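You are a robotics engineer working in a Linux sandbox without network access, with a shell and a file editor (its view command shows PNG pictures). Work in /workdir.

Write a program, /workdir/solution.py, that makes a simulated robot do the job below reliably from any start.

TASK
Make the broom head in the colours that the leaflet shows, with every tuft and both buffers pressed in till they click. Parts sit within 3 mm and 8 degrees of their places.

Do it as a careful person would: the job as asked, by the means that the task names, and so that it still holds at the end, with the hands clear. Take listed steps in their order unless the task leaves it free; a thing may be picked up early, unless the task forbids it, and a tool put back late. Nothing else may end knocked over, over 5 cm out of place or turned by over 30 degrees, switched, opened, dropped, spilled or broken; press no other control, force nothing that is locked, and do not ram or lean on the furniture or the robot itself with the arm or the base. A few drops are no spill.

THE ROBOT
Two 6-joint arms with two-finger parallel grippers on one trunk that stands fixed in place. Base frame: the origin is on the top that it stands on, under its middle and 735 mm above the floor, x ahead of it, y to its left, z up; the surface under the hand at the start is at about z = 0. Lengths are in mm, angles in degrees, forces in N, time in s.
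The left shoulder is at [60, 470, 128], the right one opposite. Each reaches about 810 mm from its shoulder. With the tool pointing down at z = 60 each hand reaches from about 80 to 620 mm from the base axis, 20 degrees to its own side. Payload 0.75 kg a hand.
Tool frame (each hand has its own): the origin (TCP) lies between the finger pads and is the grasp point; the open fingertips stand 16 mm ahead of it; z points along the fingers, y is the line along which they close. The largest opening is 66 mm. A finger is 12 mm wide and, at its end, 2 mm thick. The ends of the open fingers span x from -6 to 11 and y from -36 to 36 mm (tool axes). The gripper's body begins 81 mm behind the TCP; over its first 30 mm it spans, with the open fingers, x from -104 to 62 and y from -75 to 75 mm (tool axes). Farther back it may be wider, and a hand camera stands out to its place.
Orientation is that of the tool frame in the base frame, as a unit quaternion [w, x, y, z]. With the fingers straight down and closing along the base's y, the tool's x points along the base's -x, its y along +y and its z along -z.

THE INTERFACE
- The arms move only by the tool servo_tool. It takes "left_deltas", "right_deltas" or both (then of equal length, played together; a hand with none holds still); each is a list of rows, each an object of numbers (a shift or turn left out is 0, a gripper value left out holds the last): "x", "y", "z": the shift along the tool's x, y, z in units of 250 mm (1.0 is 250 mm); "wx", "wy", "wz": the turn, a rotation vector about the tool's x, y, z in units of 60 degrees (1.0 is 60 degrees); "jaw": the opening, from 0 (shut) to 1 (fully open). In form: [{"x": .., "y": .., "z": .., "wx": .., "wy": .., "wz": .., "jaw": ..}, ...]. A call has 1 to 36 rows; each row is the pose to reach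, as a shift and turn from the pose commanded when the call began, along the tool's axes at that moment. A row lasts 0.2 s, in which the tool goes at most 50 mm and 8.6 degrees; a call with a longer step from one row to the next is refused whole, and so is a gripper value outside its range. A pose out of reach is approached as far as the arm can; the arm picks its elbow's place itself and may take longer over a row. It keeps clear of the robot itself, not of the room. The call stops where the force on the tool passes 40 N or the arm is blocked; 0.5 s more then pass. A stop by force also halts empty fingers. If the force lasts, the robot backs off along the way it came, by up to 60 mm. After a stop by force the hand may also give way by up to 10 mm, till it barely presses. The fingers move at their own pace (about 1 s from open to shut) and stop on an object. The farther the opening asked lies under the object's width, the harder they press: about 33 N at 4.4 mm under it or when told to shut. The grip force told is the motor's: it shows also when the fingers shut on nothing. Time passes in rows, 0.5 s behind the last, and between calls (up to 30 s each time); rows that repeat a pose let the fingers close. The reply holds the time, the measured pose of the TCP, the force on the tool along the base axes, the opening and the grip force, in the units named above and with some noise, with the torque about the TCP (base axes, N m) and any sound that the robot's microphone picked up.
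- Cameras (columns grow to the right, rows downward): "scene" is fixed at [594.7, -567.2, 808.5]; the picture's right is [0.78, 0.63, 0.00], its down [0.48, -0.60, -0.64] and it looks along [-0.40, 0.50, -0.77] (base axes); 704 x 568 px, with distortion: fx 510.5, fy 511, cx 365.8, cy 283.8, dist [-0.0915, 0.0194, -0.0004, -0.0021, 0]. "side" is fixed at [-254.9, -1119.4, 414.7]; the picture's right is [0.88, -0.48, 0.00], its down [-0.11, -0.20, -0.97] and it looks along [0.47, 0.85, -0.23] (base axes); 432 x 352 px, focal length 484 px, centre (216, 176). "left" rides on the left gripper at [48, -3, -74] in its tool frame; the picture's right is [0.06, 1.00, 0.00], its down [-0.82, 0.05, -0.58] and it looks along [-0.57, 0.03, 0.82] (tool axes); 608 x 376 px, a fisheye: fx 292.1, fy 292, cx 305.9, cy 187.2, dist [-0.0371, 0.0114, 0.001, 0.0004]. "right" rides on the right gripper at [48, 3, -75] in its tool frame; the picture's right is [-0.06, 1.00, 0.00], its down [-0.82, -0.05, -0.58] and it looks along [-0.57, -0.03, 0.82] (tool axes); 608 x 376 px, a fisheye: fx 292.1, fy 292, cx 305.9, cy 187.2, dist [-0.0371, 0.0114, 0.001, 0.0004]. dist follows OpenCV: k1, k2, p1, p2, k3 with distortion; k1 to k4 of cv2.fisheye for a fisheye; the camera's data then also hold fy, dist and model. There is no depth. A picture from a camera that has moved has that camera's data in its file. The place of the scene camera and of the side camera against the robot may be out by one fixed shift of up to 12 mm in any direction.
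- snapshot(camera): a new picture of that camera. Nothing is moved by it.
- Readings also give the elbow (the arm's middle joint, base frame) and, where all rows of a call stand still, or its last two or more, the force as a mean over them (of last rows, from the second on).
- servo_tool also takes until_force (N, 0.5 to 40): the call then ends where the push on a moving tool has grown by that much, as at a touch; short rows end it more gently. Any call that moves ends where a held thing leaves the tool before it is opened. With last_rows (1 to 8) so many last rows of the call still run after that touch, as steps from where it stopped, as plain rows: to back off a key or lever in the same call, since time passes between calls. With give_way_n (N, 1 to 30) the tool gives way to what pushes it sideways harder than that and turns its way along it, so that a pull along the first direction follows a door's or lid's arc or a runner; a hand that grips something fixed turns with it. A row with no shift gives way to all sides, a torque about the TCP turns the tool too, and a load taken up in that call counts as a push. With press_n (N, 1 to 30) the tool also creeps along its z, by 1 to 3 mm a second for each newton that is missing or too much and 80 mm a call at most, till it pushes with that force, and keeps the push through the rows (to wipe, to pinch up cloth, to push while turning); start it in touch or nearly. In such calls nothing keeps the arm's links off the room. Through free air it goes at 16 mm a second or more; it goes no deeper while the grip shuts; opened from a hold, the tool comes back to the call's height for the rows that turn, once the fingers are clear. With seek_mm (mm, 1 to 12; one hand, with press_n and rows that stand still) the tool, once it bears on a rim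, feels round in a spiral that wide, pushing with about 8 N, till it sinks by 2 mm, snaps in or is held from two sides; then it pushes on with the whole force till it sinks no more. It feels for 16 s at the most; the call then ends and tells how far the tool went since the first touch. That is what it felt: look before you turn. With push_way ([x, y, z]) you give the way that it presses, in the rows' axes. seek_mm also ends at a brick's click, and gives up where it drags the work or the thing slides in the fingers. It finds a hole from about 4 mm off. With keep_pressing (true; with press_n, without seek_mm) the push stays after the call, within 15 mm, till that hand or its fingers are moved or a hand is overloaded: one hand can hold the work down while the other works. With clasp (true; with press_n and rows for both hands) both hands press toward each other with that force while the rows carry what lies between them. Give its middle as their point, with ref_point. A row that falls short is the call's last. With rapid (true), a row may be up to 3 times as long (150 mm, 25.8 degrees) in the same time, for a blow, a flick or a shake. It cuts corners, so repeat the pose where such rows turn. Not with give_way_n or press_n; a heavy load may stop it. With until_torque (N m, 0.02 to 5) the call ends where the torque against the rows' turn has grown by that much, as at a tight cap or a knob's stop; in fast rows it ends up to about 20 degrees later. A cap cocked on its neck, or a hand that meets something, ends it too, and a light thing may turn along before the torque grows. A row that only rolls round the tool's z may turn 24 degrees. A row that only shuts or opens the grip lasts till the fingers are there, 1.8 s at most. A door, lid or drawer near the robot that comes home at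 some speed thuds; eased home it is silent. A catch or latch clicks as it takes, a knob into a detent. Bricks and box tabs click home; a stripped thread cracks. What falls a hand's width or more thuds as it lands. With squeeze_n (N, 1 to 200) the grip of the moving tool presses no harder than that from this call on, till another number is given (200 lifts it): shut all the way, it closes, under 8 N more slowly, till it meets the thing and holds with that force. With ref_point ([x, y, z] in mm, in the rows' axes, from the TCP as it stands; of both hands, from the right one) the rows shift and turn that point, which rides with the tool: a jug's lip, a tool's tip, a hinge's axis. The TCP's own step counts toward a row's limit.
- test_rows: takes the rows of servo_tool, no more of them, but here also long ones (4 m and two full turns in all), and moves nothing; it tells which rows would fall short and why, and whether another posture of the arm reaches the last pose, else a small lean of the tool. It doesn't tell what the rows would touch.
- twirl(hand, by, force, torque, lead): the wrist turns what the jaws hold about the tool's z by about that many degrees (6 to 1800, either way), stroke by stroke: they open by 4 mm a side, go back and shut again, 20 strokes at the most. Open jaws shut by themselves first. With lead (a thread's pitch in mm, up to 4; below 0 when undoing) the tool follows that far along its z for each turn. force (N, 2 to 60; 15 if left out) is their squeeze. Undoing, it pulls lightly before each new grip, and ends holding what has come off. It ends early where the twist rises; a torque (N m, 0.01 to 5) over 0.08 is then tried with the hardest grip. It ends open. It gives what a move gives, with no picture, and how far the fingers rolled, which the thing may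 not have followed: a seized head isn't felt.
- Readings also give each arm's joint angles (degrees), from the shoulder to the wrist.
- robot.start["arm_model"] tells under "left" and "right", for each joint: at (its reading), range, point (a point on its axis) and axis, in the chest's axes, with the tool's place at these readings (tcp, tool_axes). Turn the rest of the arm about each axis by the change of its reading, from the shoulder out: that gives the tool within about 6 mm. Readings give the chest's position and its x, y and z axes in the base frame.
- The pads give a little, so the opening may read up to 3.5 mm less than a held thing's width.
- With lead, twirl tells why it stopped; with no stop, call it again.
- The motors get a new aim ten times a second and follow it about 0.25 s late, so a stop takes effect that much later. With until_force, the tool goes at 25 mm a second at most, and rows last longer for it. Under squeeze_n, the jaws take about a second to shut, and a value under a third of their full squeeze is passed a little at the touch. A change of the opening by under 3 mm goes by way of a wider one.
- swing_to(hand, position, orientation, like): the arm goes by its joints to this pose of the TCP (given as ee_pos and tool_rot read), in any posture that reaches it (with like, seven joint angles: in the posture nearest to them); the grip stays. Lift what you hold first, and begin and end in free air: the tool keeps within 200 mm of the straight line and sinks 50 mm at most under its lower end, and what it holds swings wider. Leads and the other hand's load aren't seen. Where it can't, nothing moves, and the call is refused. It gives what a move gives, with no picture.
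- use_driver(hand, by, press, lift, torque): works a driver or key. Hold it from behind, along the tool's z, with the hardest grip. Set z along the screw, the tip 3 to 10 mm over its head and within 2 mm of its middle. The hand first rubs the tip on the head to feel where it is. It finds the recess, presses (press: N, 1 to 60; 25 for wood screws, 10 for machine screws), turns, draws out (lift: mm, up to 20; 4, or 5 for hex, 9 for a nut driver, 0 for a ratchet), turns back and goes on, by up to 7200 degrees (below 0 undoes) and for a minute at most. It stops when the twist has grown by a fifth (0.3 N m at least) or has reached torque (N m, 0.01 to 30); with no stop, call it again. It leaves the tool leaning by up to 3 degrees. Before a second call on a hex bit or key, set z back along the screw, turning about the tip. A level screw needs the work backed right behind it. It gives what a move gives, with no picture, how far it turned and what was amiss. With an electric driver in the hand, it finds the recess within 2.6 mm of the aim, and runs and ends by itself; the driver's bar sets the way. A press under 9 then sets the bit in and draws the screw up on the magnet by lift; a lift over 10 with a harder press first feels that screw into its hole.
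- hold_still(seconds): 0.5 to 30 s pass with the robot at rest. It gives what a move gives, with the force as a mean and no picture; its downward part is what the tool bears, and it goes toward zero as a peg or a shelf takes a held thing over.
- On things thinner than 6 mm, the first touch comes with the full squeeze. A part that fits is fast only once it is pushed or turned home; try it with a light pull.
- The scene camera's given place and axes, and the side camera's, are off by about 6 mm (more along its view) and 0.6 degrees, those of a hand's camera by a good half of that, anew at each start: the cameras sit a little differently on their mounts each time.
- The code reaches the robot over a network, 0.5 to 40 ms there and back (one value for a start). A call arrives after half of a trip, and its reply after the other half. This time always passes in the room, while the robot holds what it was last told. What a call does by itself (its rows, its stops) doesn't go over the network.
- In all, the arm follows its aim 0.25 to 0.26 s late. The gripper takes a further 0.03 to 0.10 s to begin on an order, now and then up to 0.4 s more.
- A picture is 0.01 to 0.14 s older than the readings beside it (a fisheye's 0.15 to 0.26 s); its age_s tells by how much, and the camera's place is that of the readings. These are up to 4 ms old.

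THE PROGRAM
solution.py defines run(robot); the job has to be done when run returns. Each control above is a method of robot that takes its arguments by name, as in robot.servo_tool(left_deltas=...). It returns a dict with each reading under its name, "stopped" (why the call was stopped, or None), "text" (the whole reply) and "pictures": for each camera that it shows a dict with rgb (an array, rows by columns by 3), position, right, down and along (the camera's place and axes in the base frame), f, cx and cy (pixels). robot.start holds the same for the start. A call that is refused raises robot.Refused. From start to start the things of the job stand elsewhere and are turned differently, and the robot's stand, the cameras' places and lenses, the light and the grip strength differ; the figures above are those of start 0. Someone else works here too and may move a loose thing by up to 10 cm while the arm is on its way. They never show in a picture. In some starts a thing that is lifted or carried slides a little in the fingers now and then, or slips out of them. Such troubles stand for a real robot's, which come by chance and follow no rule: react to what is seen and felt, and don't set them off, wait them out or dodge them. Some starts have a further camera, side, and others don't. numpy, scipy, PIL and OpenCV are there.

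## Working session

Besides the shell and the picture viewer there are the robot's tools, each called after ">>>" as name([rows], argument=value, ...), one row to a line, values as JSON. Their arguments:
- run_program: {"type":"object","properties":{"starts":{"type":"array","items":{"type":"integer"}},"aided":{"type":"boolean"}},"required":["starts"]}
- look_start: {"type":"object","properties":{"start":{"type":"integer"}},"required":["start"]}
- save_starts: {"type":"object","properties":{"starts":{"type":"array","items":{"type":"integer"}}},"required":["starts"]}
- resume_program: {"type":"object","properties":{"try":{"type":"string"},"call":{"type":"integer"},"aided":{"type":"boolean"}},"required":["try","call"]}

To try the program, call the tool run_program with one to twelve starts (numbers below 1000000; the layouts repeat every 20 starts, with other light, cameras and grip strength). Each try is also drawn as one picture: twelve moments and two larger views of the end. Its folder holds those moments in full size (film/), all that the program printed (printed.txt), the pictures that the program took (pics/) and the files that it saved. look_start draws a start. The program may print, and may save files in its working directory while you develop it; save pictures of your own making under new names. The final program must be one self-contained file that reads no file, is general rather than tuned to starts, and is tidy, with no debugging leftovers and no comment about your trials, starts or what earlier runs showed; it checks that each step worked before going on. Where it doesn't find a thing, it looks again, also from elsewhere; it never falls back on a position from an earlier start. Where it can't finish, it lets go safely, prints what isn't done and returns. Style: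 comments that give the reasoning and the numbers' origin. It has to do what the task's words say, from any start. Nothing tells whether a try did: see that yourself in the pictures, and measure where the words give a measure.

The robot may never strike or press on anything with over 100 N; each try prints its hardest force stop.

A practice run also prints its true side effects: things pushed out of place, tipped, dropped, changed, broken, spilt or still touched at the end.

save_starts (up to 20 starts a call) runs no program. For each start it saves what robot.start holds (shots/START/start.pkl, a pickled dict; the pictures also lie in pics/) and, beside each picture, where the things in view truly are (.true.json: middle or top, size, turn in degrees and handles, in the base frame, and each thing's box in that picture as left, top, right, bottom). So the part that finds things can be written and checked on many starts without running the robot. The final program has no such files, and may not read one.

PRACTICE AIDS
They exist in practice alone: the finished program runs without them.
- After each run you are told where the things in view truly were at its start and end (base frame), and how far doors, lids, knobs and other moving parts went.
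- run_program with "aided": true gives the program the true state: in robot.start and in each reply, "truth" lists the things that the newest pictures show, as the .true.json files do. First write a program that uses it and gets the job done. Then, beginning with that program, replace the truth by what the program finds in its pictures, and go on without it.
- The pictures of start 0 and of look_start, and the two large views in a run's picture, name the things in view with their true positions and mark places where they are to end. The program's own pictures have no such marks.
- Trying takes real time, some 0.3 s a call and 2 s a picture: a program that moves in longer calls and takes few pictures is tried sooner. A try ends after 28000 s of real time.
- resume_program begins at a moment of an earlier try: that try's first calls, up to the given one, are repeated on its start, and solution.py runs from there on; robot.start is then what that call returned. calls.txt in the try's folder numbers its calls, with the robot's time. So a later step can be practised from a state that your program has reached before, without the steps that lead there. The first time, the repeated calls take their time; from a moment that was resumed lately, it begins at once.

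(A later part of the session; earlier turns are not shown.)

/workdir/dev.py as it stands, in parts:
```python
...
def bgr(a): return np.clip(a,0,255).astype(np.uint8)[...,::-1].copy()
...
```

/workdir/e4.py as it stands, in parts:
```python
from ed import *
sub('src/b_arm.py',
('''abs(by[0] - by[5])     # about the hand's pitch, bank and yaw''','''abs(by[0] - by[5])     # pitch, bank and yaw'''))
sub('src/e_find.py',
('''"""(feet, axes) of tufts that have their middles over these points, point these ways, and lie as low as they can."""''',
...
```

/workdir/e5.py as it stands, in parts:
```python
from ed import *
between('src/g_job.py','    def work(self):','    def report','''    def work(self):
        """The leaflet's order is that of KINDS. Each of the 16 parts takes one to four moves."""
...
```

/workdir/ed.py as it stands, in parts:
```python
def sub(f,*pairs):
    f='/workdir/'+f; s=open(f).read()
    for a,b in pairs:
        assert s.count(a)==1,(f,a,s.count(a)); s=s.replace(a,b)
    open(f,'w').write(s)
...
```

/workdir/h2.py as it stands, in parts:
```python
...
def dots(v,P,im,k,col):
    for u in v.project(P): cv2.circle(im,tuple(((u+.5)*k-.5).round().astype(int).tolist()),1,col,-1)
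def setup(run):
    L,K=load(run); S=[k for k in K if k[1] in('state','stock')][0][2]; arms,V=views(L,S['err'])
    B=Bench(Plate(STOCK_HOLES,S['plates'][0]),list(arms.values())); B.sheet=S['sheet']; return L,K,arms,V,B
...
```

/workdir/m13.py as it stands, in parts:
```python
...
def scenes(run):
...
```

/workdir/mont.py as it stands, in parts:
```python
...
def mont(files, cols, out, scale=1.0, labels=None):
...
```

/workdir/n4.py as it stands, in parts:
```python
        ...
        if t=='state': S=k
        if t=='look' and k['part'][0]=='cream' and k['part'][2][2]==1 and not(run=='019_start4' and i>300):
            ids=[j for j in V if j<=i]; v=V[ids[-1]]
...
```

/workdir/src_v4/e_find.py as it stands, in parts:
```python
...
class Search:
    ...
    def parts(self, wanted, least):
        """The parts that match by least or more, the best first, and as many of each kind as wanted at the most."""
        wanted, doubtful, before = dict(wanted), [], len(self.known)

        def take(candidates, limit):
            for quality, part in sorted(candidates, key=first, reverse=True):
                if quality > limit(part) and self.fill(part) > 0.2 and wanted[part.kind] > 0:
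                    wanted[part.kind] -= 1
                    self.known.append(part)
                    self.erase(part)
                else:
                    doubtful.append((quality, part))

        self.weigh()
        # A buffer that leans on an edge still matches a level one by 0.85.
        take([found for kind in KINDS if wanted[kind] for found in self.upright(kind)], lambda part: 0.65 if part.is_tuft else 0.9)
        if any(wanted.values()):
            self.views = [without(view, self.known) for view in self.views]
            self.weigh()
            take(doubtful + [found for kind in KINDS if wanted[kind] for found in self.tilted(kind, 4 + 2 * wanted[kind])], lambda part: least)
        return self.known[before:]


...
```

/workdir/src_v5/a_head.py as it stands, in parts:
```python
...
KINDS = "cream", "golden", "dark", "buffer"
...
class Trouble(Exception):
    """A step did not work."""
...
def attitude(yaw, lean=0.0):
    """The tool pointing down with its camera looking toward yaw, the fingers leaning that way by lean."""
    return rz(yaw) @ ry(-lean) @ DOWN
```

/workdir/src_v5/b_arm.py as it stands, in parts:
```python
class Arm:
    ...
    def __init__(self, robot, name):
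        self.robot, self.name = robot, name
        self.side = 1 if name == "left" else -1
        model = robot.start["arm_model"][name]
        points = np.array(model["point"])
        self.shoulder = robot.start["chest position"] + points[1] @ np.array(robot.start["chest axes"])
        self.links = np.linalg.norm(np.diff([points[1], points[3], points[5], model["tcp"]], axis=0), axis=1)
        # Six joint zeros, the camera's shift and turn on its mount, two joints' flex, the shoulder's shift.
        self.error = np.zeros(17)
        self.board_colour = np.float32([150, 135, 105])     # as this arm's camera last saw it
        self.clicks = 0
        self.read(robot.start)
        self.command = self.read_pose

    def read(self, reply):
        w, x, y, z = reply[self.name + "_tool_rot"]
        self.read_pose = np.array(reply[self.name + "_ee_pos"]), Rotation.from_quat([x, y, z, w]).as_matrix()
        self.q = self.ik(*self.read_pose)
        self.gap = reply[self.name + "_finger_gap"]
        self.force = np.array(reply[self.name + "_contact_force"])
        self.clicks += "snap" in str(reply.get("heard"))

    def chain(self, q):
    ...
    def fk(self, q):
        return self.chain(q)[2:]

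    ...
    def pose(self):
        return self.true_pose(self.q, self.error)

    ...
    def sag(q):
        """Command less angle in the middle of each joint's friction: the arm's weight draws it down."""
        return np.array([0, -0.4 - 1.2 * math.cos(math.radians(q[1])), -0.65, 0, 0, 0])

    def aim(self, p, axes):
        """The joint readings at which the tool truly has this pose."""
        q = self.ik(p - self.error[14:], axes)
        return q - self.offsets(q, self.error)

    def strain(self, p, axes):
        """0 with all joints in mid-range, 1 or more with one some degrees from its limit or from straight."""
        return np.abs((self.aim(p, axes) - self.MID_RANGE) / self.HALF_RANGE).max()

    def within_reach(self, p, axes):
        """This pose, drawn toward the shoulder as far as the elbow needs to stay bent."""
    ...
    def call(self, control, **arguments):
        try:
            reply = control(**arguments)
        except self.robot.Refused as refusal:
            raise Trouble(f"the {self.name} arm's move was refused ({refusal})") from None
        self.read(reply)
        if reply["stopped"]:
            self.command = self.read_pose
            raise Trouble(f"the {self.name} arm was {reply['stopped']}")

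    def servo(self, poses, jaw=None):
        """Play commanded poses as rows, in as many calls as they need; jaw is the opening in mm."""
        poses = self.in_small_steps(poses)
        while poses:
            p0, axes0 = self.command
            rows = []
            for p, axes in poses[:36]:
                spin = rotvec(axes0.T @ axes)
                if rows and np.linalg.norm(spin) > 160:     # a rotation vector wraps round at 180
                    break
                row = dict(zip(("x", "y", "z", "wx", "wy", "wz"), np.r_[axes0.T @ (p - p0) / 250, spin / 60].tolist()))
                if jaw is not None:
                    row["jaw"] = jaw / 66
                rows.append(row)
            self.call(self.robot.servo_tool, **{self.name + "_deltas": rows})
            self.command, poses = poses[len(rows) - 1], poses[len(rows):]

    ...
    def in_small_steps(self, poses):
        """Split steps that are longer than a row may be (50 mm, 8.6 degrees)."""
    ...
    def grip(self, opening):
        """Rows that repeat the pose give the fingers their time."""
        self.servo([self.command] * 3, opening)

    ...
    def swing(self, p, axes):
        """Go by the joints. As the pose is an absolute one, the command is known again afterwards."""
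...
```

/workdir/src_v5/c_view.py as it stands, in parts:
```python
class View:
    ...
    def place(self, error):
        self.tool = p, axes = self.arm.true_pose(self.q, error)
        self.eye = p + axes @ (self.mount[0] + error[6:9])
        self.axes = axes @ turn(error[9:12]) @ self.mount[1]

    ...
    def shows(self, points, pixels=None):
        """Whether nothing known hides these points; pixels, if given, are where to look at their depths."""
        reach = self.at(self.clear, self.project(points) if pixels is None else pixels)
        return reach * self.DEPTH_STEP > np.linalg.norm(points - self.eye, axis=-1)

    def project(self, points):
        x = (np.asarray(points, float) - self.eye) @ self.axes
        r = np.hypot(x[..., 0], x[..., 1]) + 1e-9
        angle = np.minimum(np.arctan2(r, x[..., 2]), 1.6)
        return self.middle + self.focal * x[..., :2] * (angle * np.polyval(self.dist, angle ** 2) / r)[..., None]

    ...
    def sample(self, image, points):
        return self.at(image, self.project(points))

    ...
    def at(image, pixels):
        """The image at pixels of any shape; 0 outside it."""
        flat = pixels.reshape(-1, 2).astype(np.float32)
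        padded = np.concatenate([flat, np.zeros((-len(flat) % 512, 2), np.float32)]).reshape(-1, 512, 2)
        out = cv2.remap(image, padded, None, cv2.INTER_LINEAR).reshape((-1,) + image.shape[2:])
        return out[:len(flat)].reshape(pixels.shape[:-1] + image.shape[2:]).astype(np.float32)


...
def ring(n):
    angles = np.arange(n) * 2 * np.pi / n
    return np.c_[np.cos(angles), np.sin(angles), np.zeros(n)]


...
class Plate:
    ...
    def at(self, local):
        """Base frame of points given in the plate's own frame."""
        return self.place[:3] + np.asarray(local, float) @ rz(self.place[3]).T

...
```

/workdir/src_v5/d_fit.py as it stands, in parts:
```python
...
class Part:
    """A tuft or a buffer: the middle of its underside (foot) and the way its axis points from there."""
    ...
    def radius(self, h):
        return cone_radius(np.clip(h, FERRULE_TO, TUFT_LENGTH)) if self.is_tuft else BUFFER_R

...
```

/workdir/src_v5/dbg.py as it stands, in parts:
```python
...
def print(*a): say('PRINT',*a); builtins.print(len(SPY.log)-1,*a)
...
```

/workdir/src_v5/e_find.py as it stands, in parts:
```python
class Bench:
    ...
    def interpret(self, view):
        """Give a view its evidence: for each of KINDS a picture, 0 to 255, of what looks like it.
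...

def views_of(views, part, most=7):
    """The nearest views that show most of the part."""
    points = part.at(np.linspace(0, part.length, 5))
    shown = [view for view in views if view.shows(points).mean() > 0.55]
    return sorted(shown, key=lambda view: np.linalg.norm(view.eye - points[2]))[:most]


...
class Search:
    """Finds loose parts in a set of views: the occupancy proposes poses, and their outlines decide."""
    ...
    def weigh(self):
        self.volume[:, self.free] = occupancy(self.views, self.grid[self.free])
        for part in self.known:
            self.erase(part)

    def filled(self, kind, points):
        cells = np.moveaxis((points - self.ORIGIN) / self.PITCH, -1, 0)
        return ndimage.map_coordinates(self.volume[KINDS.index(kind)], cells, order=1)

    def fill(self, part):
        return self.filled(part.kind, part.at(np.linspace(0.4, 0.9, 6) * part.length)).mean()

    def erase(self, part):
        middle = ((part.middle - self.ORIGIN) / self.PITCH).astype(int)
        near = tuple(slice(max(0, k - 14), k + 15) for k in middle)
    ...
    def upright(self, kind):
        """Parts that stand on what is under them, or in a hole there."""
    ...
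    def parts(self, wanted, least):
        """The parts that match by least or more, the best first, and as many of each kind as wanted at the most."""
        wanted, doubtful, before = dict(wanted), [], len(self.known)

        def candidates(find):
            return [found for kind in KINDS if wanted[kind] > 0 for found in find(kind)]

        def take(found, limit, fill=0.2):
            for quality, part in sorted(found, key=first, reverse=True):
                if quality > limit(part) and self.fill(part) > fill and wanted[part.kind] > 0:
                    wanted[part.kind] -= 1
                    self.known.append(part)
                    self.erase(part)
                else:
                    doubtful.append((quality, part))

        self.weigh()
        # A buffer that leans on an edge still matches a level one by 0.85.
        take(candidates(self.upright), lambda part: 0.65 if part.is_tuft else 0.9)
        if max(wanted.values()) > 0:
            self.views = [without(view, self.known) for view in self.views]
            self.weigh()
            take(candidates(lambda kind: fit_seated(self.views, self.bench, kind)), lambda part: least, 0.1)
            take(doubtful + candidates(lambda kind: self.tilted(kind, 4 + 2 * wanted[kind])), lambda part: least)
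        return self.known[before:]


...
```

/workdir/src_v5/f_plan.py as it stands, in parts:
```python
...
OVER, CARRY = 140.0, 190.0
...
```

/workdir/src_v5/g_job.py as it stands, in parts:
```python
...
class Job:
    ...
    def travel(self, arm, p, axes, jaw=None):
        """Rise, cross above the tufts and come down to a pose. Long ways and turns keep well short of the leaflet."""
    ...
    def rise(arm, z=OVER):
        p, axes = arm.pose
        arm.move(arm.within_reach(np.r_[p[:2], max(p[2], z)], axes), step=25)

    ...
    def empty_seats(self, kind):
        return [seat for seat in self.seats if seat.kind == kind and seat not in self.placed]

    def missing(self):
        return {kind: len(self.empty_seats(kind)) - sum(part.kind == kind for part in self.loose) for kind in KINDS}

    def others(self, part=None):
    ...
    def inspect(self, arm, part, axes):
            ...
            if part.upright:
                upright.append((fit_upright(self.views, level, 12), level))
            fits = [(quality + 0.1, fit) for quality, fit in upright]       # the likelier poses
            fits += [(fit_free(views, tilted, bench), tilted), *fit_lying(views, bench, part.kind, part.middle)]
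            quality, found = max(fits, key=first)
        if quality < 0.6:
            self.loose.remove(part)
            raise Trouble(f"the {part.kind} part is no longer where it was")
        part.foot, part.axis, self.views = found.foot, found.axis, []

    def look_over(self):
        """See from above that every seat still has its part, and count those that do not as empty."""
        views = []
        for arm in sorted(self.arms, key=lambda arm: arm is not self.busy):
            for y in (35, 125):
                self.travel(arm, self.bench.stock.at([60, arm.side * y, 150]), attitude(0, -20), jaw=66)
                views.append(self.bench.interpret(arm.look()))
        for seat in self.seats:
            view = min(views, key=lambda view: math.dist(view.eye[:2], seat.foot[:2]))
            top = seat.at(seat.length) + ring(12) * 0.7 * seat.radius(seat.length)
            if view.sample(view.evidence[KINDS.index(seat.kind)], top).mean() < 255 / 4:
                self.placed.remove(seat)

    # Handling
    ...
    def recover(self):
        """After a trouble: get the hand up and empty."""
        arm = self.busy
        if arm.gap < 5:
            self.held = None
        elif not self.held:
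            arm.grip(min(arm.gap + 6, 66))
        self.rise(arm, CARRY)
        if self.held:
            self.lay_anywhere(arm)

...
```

```bash
cd /workdir && cat > n6.py <<'E'
from h2 import *
ims=[]
for run in sys.argv[1:]:
    L,K,arms,V,B=setup(run); out=[]
    for i,t,S in K:
        if t!='over': continue
        for a,c in zip(arms.values(),S['board']): a.board_colour=c
        views=[B.interpret(V[j]) for j in V if j<=i][-4:] if 0 else [B.interpret(V[j]) for j in [j for j in V if j<=i][-4:]]
        sc=[]
        for seat in [Part(*p) for p in S['seats']]:
            view=min(views,key=lambda view: math.dist(view.eye[:2],seat.foot[:2])); top=seat.at(seat.length)+ring(12)*.7*seat.radius(seat.length)
            e=[view.sample(x,top).mean()/255 for x in view.evidence]; k=KINDS.index(seat.kind); sc.append((round(float(e[k]),2),seat.kind[:2]))
            if e[k]<.4:
                im=cv2.resize(bgr(view.rgb),None,fx=2,fy=2); dots(view,top,im,2,(0,255,0)); u=view.project(top).mean(0).astype(int); x,y=np.clip(2*u-130,0,[1216-260,752-260]); ims.append(im[y:y+260,x:x+260])
                c=np.log(view.sample(view.rgb,top).mean(0)/view.board_colour+.02); print(run,seat.kind,np.round(e,2),'light %.2f red %.2f yellow %.2f'%(c.mean(),c[0]-c[1],c[1]-c[2]),view.board_colour,view.sample(view.rgb,top).mean(0))
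        out.append(sorted(sc)[:3])
    print(run,out[:1])
if ims: mont(ims[:8],4,'v/a.png')
E
python3 n6.py 023_start{20,22,23,29,32,33,34,35,36,37,38} | cut -c1-170
```

```text
023_start20 dark [0.   0.   0.25 0.  ] light -2.06 red 0.19 yellow 0.05 [166. 153. 122.] [21.25 15.58 11.75]
023_start20 golden [0.   0.28 0.   0.  ] light -1.57 red 0.33 yellow 0.59 [166. 153. 122.] [49.25 31.83 12.92]
023_start20 cream [0.36 0.   0.   0.  ] light -0.76 red 0.03 yellow 0.04 [158.5 145.  114. ] [73.5  64.92 48.75]
023_start20 dark [0.   0.   0.24 0.  ] light -2.25 red 0.18 yellow 0.04 [171. 157. 125.] [17.25 12.67  9.58]
023_start20 golden [0.   0.25 0.   0.  ] light -1.70 red 0.31 yellow 0.59 [171. 157. 125.] [43.33 28.33 11.42]
023_start20 cream [0.36 0.   0.   0.  ] light -0.74 red 0.04 yellow 0.03 [165.  151.5 119. ] [78.42 69.25 52.5 ]
023_start20 dark [0.   0.   0.26 0.  ] light -2.02 red 0.17 yellow 0.04 [157.5 144.  114. ] [20.67 15.42 11.58]
023_start20 golden [0.   0.39 0.   0.  ] light -1.29 red 0.33 yellow 0.61 [157.5 144.  114. ] [62.92 40.58 16.33]
023_start20 cream [0.33 0.   0.   0.  ] light -0.76 red 0.04 yellow 0.05 [163.5 150.  118. ] [76.   67.17 50.17]
023_start20 [[(0.25, 'da'), (0.28, 'go'), (0.36, 'cr')]]
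023_start22 [[(0.58, 'da'), (0.66, 'go'), (0.73, 'da')]]
023_start23 golden [0.   0.38 0.   0.  ] light -0.85 red 0.31 yellow 0.50 [155. 141. 110.] [93.33 61.33 28.17]
023_start23 [[(0.38, 'go'), (0.46, 'da'), (0.5, 'cr')]]
023_start29 [[(0.47, 'go'), (0.53, 'da'), (0.55, 'da')]]
023_start32 [[(0.43, 'da'), (0.57, 'da'), (0.66, 'go')]]
023_start33 [[(0.42, 'da'), (0.51, 'go'), (0.58, 'go')]]
023_start34 [[(0.71, 'da'), (0.83, 'da'), (0.88, 'cr')]]
023_start35 dark [0.   0.   0.38 0.  ] light -1.49 red 0.22 yellow 0.03 [157. 146. 121.] [38.17 27.92 22.42]
023_start35 [[(0.38, 'da'), (0.62, 'go'), (0.74, 'go')]]
023_start36 [[(0.7, 'go'), (0.83, 'cr'), (0.83, 'da')]]
023_start37 [[(0.54, 'da'), (0.69, 'da'), (0.75, 'go')]]
023_start38 [[(0.61, 'da'), (0.61, 'go'), (0.65, 'da')]]
```

View /workdir/v/a.png

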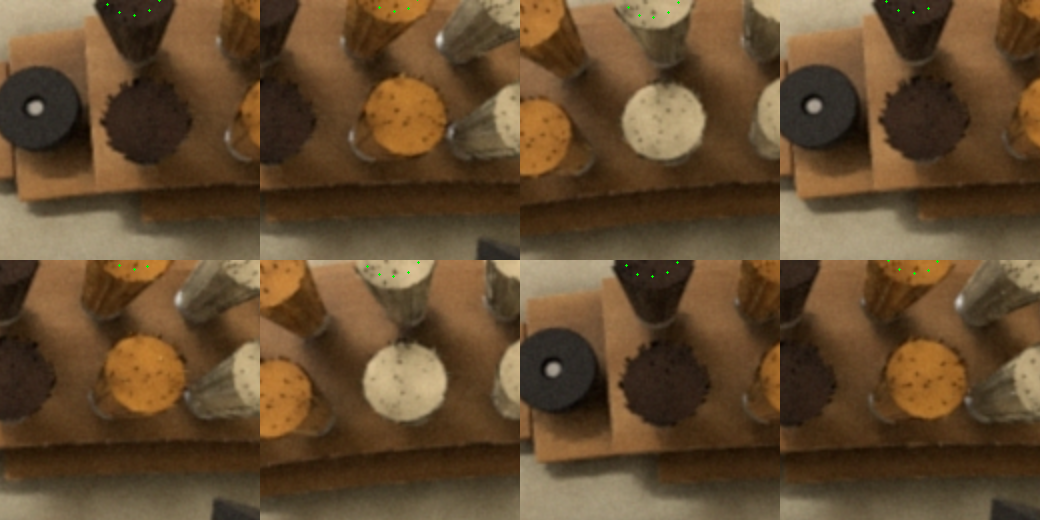

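```bash
cd /workdir && cat > n7.py <<'E'
from m13 import *
# initial search: fills of all kinds for each upright candidate
for run in sys.argv[1:]:
    name,views,B,placed,wanted,T=next(scenes(run)); S=Search(views,B,[]); S.weigh(); rows=[]
    for kind in KINDS:
        for q,p in S.upright(kind):
            f=np.array([S.filled(k,p.at(np.linspace(.4,.9,6)*p.length)).mean() for k in KINDS]); k=KINDS.index(kind)
            t=min(T,key=lambda t:math.dist(t['c'],p.middle)); true=kind in t['name'] and math.dist(t['c'],p.middle)<9
            rows.append((true,q,f[k],np.delete(f,k).max(),kind,p.foot.round(),t['name'][:4],math.dist(t['c'],p.middle)))
    tr=[r for r in rows if r[0]]; print(run,len(tr),'true: min q %.2f min fill %.2f min lead %.2f'%(min(r[1] for r in tr),min(r[2] for r in tr),min(r[2]-r[3] for r in tr)),'cream q',np.round(sorted(r[1] for r in tr if r[4]=='cream'),2))
    for r in rows:
        if not r[0] and r[1]>.55 and r[2]>.15: print('    false q%.2f own %.2f other %.2f'%r[1:4],*r[4:7],round(r[7]))
E
(python3 n7.py 023_start{24,20,22,23,29,32} > /tmp/o1.txt 2>&1 & python3 n7.py 023_start{33,34,35,36,37,38} > /tmp/o2.txt 2>&1; wait); cat /tmp/o1.txt /tmp/o2.txt | cut -c1-150
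```

```text
023_start24 16 true: min q 0.80 min fill 0.48 min lead 0.48 cream q [0.8  0.9  0.91 0.91 0.92 1.08]
    false q1.13 own 0.41 other 0.91 cream [ 395. -125.   12.] dark 0
023_start20 16 true: min q 0.80 min fill 0.39 min lead 0.39 cream q [0.84 0.9  0.96 1.03 1.04 1.1 ]
023_start22 14 true: min q 0.80 min fill 0.48 min lead 0.37 cream q [0.8  0.86 1.02 1.04 1.07]
023_start23 15 true: min q 0.91 min fill 0.38 min lead 0.38 cream q [0.91 0.93 0.93 0.96 0.99 1.1 ]
023_start29 16 true: min q 0.77 min fill 0.31 min lead 0.31 cream q [0.8  0.9  0.9  0.96 1.   1.07]
023_start32 16 true: min q 0.77 min fill 0.55 min lead 0.50 cream q [0.83 0.87 0.91 0.92 0.93 1.  ]
023_start33 16 true: min q 0.83 min fill 0.37 min lead 0.37 cream q [0.83 0.85 0.87 0.9  0.93 1.05]
023_start34 16 true: min q 0.77 min fill 0.42 min lead 0.42 cream q [0.77 0.82 0.82 0.87 0.92 1.17]
023_start35 16 true: min q 0.81 min fill 0.58 min lead 0.41 cream q [0.81 0.81 0.92 0.93 1.07 1.14]
023_start36 15 true: min q 0.85 min fill 0.55 min lead 0.55 cream q [0.86 0.96 0.97 1.   1.02 1.15]
023_start37 15 true: min q 0.76 min fill 0.39 min lead 0.28 cream q [0.76 0.9  0.91 1.   1.11]
023_start38 16 true: min q 0.81 min fill 0.53 min lead 0.53 cream q [0.81 0.82 0.86 0.92 0.93 0.98]
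```

```bash
cd /workdir && cat > n8.py <<'E'
from h2 import *
R=[]
for run in sys.argv[1:]:
    L,K,arms,V,B=setup(run); S=None
    for i,t,k in K:
        if t=='state': S=k
        if t in('look','held') and k['part'][0]!='buffer' and k['q']>.55 and not(run=='019_start4' and i>300):
            v=V[[j for j in V if j<=i][-1]]
            for a,c in zip(arms.values(),S['board']): a.board_colour=c
            B.interpret(v); p=Part(*k['part']); pts=p.at(np.linspace(30,76,7))
            e=np.array([v.sample(x,pts).mean()/255 for x in v.evidence[:3]]); j=KINDS.index(p.kind)
            R.append((round(float(e[j]-np.delete(e,j).max()),2),t,p.kind,e.round(2).tolist(),run,i))
for t in('look','held'):
    r=sorted(x for x in R if x[1]==t); print(len(r),*[f'{x[0]} {x[1]} {x[2]} {np.round(x[3],2)} {x[4]} {x[5]}' for x in r[:6]],sep='\n')
E
(python3 n8.py 023_start{24,20,22,23,29,32} 019_start{2,5,12} > /tmp/o1.txt 2>&1 & python3 n8.py 023_start{33,34,35,36,37,38} 019_start{13,16,17} > /tmp/o2.txt 2>&1; wait); cat /tmp/o1.txt /tmp/o2.txt | cut -c1-150
cat > n9.py <<'E'
from h2 import *
L,K,arms,V,B=setup('023_start20'); v=V[max(V)]; a=v.arm
for x in(60,40,25,10):
  for z in (150,170):
    v=copy.copy(V[max(V)]); v.__dict__.pop('clear',None); v.q=a.aim(B.stock.at([x,a.side*35,z]),attitude(0,-20)); v.place(a.error)
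    P=B.stock.at([[dx,a.side*y,66] for dx in(-33,33) for y in(0,80)]); print(x,z,v.project(P).round().tolist(),v.shows(P),round(a.strain(*v.tool),2),round(a.strain(B.stock.at([x-57,a.side*125+a.side*100,z]),attitude(0,-20)),2))
E
python3 n9.py
```

```text
167
-1.0 look cream [0. 0. 1.] 023_start24 250
-1.0 look cream [0. 0. 1.] 023_start24 287
0.04 look cream [0.04 0.   0.  ] 019_start12 470
0.09 look cream [0.09 0.   0.  ] 019_start2 392
0.13 look cream [0.13 0.   0.  ] 019_start2 378
0.15 look cream [0.15 0.   0.  ] 023_start20 390
282
-0.99 held cream [0.   0.   0.99] 023_start24 263
-0.96 held cream [0.   0.   0.96] 023_start24 260
0.02 held cream [0.02 0.   0.  ] 023_start20 408
0.04 held cream [0.04 0.   0.  ] 019_start5 453
0.05 held cream [0.05 0.   0.  ] 023_start24 202
0.05 held cream [0.05 0.   0.  ] 023_start32 230
164
0.0 look cream [0. 0. 0.] 019_start17 222
0.0 look cream [0. 0. 0.] 023_start37 229
0.15 look cream [0.15 0.   0.  ] 023_start37 260
0.21 look cream [0.21 0.   0.  ] 019_start13 156
0.25 look cream [0.25 0.   0.  ] 023_start34 284
0.26 look cream [0.26 0.   0.  ] 019_start16 126
280
0.02 held cream [0.02 0.   0.  ] 019_start13 256
0.03 held cream [0.03 0.   0.  ] 023_start33 257
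0.08 held cream [0.08 0.   0.  ] 019_start17 139
0.08 held cream [0.08 0.   0.  ] 023_start34 199
0.08 held cream [0.08 0.   0.  ] 023_start35 294
0.08 held cream [0.08 0.   0.  ] 023_start35 297
60 150 [[228.0, -1.0], [368.0, 4.0], [220.0, 109.0], [364.0, 115.0]] [ True  True  True  True] 1.29 0.49
60 170 [[224.0, 14.0], [353.0, 17.0], [218.0, 116.0], [349.0, 120.0]] [ True  True  True  True] 1.29 0.56
40 150 [[240.0, 23.0], [379.0, 30.0], [234.0, 134.0], [374.0, 140.0]] [ True  True  True  True] 1.29 0.47
40 170 [[235.0, 36.0], [363.0, 41.0], [230.0, 138.0], [358.0, 143.0]] [ True  True  True  True] 1.29 0.54
25 150 [[248.0, 42.0], [386.0, 51.0], [244.0, 154.0], [379.0, 160.0]] [ True  True  True  True] 1.21 0.45
25 170 [[243.0, 53.0], [370.0, 60.0], [240.0, 155.0], [363.0, 160.0]] [ True  True  True  True] 1.29 0.52
10 150 [[247.0, 67.0], [385.0, 75.0], [244.0, 179.0], [377.0, 184.0]] [ True  True  True  True] 1.02 0.43
10 170 [[251.0, 71.0], [376.0, 78.0], [248.0, 172.0], [369.0, 177.0]] [ True  True  True  True] 1.29 0.5
```

```bash
cd /workdir && cat > e6.py <<'E'
from ed import *
sub('src/b_arm.py',
('''        self.clicks = 0
''','''        self.clicks = 0         # parts heard to snap in, less those heard to pop out again
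        self.shut = False       # whether the fingers were last told to shut
'''),
('''        self.clicks += "snap" in str(reply.get("heard"))
''','''        heard = str(reply.get("heard"))
        self.clicks += ("snap" in heard) - ("pop" in heard)
'''),
('''        if reply["stopped"]:
            self.command = self.read_pose
''','''        if reply["stopped"]:
            # The command is now where the arm was at the stop; since then it has sagged. See swing().
            self.command = self.fk(self.q + self.sag(self.q))
'''),
('''        poses = self.in_small_steps(poses)
        while''','''        poses, self.shut = self.in_small_steps(poses), self.shut if jaw is None else jaw == 0
        while'''))
sub('src/e_find.py',
('''    def fill(self, part):
        return self.filled(part.kind, part.at(np.linspace(0.4, 0.9, 6) * part.length)).mean()
''','''    def fill(self, part):
        """How well the part's kind fills it; 0 if another kind does better, as outlines are alike in all tufts."""
        fills = {kind: self.filled(kind, part.at(np.linspace(0.4, 0.9, 6) * part.length)).mean() for kind in KINDS}
        return fills[part.kind] * (max(fills, key=fills.get) == part.kind)
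'''),
('''def views_of(''','''def colours(view, points):
    """For each kind, 0 to 1: how much these points look like it in this view."""
    return {kind: view.sample(layer, points).mean() / 255 for kind, layer in zip(KINDS, view.evidence)}


def views_of('''))
sub('src/g_job.py',
('''        return {kind: len(self.empty_seats(kind)) - sum(part.kind == kind for part in self.loose) for kind in KINDS}
''','''        known = [part.kind for part in self.loose]
        return {kind: max(0, len(self.empty_seats(kind)) - known.count(kind)) for kind in KINDS}
'''),
('''        part.foot, part.axis, self.views = found.foot, found.axis, []
''','''        seen = colours(self.views[-1], found.at(np.linspace(0.4, 0.95, 7) * found.length))
        part.foot, part.axis, self.views = found.foot, found.axis, []
        likest = max(KINDS[:3], key=seen.get)
        if part.is_tuft and seen[likest] > seen[part.kind] + 0.5:
            taken_for, part.kind = part.kind, likest
            raise Trouble(f"the tuft that was taken for {taken_for} is {likest}")
'''),
('''                self.travel(arm, self.bench.stock.at([60, arm.side * y, 150]), attitude(0, -20), jaw=66)
''','''                self.travel(arm, self.bench.stock.at([-15, arm.side * y, 150]), attitude(0, -10), jaw=66)
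'''),
('''            view = min(views, key=lambda view: math.dist(view.eye[:2], seat.foot[:2]))
            top = seat.at(seat.length) + ring(12) * 0.7 * seat.radius(seat.length)
            if view.sample(view.evidence[KINDS.index(seat.kind)], top).mean() < 255 / 4:
''','''            top = seat.at(seat.length) + ring(12) * 0.7 * seat.radius(seat.length)
            near = sorted(views, key=lambda view: math.dist(view.eye[:2], seat.foot[:2]))[:2]
            if max(colours(view, top)[seat.kind] for view in near) < 0.25:
'''),
('''        elif not self.held:
            arm.grip(min(arm.gap + 6, 66))
        self.rise(arm, CARRY)
''','''        elif arm.shut and not self.held:
            arm.grip(min(arm.gap + 6, 66))
        self.rise(arm, CARRY)
        arm.swing(*arm.within_reach(*arm.pose))     # after a stop, the command is known only roughly
'''))
sub('src/e_find.py',('wanted[kind] > 0 for found','wanted[kind] for found'),('if max(wanted.values()) > 0:','if any(wanted.values()):'))
E
python3 e6.py; cat > n9.py <<'E'
from h2 import *
for run in('023_start20','023_start24','023_start23','023_start22'):
  L,K,arms,V,B=setup(run)
  for a in arms.values():
   for y0 in (35,125):
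    v=copy.copy([x for x in V.values() if x.arm is a][-1]); v.gap=66; v.__dict__.pop('clear',None); pose=a.within_reach(B.stock.at([-15,a.side*y0,150]),attitude(0,-10)); v.q=a.aim(*pose); v.place(a.error)
    P=B.stock.at([[dx,a.side*y,66] for dx in(-33,33) for y in(y0-45,y0+45)]); print(v.project(P)[:,1].round().tolist(),v.shows(P).all(),round(a.strain(*pose),2),round(math.dist(pose[0],B.stock.at([-15,a.side*y0,150]))))
E
python3 n9.py; sh runn.sh
```

```text
[84.0, 92.0, 190.0, 196.0] True 0.77 0
[84.0, 92.0, 190.0, 196.0] True 0.42 0
[78.0, 89.0, 188.0, 196.0] True 0.49 0
[78.0, 89.0, 188.0, 196.0] True 0.38 0
[87.0, 95.0, 188.0, 195.0] True 0.98 12
[82.0, 92.0, 184.0, 192.0] True 0.48 0
[94.0, 102.0, 196.0, 201.0] True 0.42 0
[94.0, 102.0, 196.0, 201.0] True 0.38 0
[79.0, 90.0, 186.0, 195.0] True 0.43 0
[79.0, 90.0, 186.0, 195.0] True 0.36 0
[97.0, 102.0, 196.0, 202.0] True 0.97 6
[93.0, 100.0, 194.0, 199.0] True 0.43 0
[83.0, 92.0, 184.0, 190.0] True 0.47 0
[83.0, 92.0, 184.0, 190.0] True 0.4 0
[89.0, 97.0, 193.0, 199.0] True 0.55 0
[89.0, 97.0, 193.0, 199.0] True 0.44 0
1:449 9s true 1 of 1 bad 0 phantoms [(0.79, 'gold'), (0.77, 'gold'), (0.4, 'gold')]
  ok golden q0.95 f0.80 d1.5 tilt 80/80 z105
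1:601 12s true 1 of 1 bad 0 phantoms [(0.57, 'gold'), (0.55, 'gold'), (0.54, 'gold')]
  ok golden q1.04 f0.86 d0.8 tilt 79/80 z105
1:688 7s true 1 of 1 bad 2 phantoms [(0.56, 'gold'), (0.53, 'gold'), (0.52, 'gold')]
  FALSE golden q0.56 f0.21 mid[298. -25.  43.] tilt82 d79
  MISSED golden [260. -56. 105.] tilt80 cands(q,f,d,tilt) []
2:361 15s true 2 of 2 bad 0 phantoms [(0.64, 'gold'), (0.53, 'gold'), (0.37, 'gold')]
  ok golden q1.11 f0.81 d1.1 tilt 84/86 z10
  ok golden q1.09 f0.86 d4.1 tilt 29/28 z66
2:569 4s true 2 of 1 bad 1 phantoms [(0.56, 'gold')]
  ok golden q1.09 f0.82 d6.2 tilt 27/28 z66
  MISSED rubber [419.  37.  20.] tilt0 cands(q,f,d,tilt) []
4:249 15s true 1 of 1 bad 0 phantoms [(0.67, 'crea'), (0.57, 'crea'), (0.56, 'crea')]
  ok cream q0.85 f0.35 d2.3 tilt 85/87 z46
4:397 14s true 1 of 1 bad 0 phantoms [(0.61, 'crea'), (0.49, 'crea'), (0.45, 'crea')]
  ok cream q0.84 f0.71 d0.7 tilt 85/86 z22
4:504 8s true 1 of 1 bad 0 phantoms [(0.5, 'crea'), (0.39, 'crea'), (0.37, 'crea')]
  ok cream q0.85 f0.77 d1.0 tilt 86/86 z22
17:765 8s true 1 of 1 bad 0 phantoms [(0.53, 'crea'), (0.48, 'crea'), (0.42, 'crea')]
  ok cream q0.90 f0.22 d6.0 tilt 82/86 z46
17:808 15s true 1 of 1 bad 1 phantoms [(0.53, 'crea'), (0.52, 'crea'), (0.45, 'crea')]
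  MISSED cream  [217. -30.  46.] tilt86 cands(q,f,d,tilt) [(0.67, 0.13, 3, 84), (0.48, 0.09, 29, 93), (0.63, 0.07, 14, 61), (0.68, 0.19, 2, 86)]
7:179 16s true 1 of 1 bad 0 phantoms [(0.54, 'crea'), (0.46, 'crea'), (0.45, 'crea')]
  ok cream q0.81 f0.58 d1.1 tilt 87/86 z22
7:385 9s true 1 of 1 bad 1 phantoms [(0.5, 'crea'), (0.5, 'crea'), (0.46, 'crea')]
  MISSED cream  [355. 113.  22.] tilt86 cands(q,f,d,tilt) []
8:364 25s true 2 of 2 bad 1 phantoms [(0.64, 'gold'), (0.48, 'gold'), (0.38, 'gold')]
  ok golden q1.11 f0.88 d0.6 tilt 86/86 z22
  MISSED dark b [506. 344.  10.] tilt86 cands(q,f,d,tilt) []
8:635 12s true 2 of 2 bad 1 phantoms [(0.63, 'gold'), (0.62, 'gold'), (0.51, 'gold')]
  ok golden q1.14 f0.90 d1.4 tilt 83/86 z22
  MISSED dark b [506. 344.  10.] tilt86 cands(q,f,d,tilt) []
11:216 14s true 2 of 2 bad 1 phantoms [(0.41, 'crea'), (0.36, 'crea'), (0.24, 'crea')]
  MISSED cream  [ 350. -480.   10.] tilt86 cands(q,f,d,tilt) []
11:325 11s true 2 of 2 bad 2 phantoms [(0.51, 'crea'), (0.51, 'crea'), (0.51, 'crea')]
  FALSE cream q0.51 f0.27 mid[481. 130.  23.] tilt87 d131
  MISSED cream  [ 350. -480.   10.] tilt86 cands(q,f,d,tilt) []
11:530 14s true 2 of 2 bad 0 phantoms [(0.74, 'crea'), (0.7, 'crea'), (0.53, 'crea')]
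  ok cream q1.22 f0.58 d1.7 tilt 84/86 z34
  ok dark q0.53 f0.85 d2.1 tilt 16/15 z52
15:252 17s true 1 of 1 bad 0 phantoms [(0.49, 'crea'), (0.44, 'crea'), (0.36, 'crea')]
  ok cream q0.90 f0.88 d1.9 tilt 93/94 z28
6:708 8s true 1 of 1 bad 0 phantoms [(0.42, 'buff'), (0.42, 'buff'), (0.35, 'buff')]
  ok buffer q0.77 f0.48 d5.9 tilt 0/17 z25
```

```bash
cd /workdir && ls && cat mk.sh && cat cfg.py && wc -l src/*.py && awk 'length>120 {print FILENAME": "FNR}' src/[a-g]_*.py
```

```text
cam.py
cfg.py
dev.py
e1.py
e2.py
e3.py
e4.py
e5.py
e6.py
e_cal.py
ed.py
f1.py
f2.py
final_v5.py
g1.py
g2.py
g3.py
g4.py
g5.py
g6.py
h1.py
h2.py
h3.py
h4.py
h5.py
h6.py
j1.py
j2.py
j3.py
j4.py
j5.py
j6.py
j7.py
j8.py
k1.py
k2.py
k3.py
k4.py
kin.py
m1.py
m10.py
m11.py
m12.py
m13.py
m14.py
m15.py
m16.py
m2.py
m3.py
m4.py
m5.py
m6.py
m7.py
m7g.py
m8.py
m9.py
mk.sh
mont.py
n1.py
n2.py
n3.py
n4.py
n5.py
n6.py
n7.py
n8.py
n9.py
p1.py
p2.py
p3.py
pics
q1.py
q2.py
q3.py
recal.py
runm.sh
runn.sh
runs
s1.py
s2.sh
shots
solution.py
src
src_v1
src_v2
src_v3
src_v4
src_v5
start0
state0.pkl
t1.py
t2.py
v
x1.py
x2.py
x3.py
x4.py
x5.py
xlib.py
#!/bin/bash
cat src/[a-z]_*.py "$@" > solution.py

    80 src/a_head.py
   232 src/b_arm.py
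   235 src/c_view.py
   213 src/d_fit.py
   119 src/dbg.py
   338 src/e_find.py
   236 src/f_plan.py
   424 src/g_job.py
    46 src/spy.py
  1923 total
```

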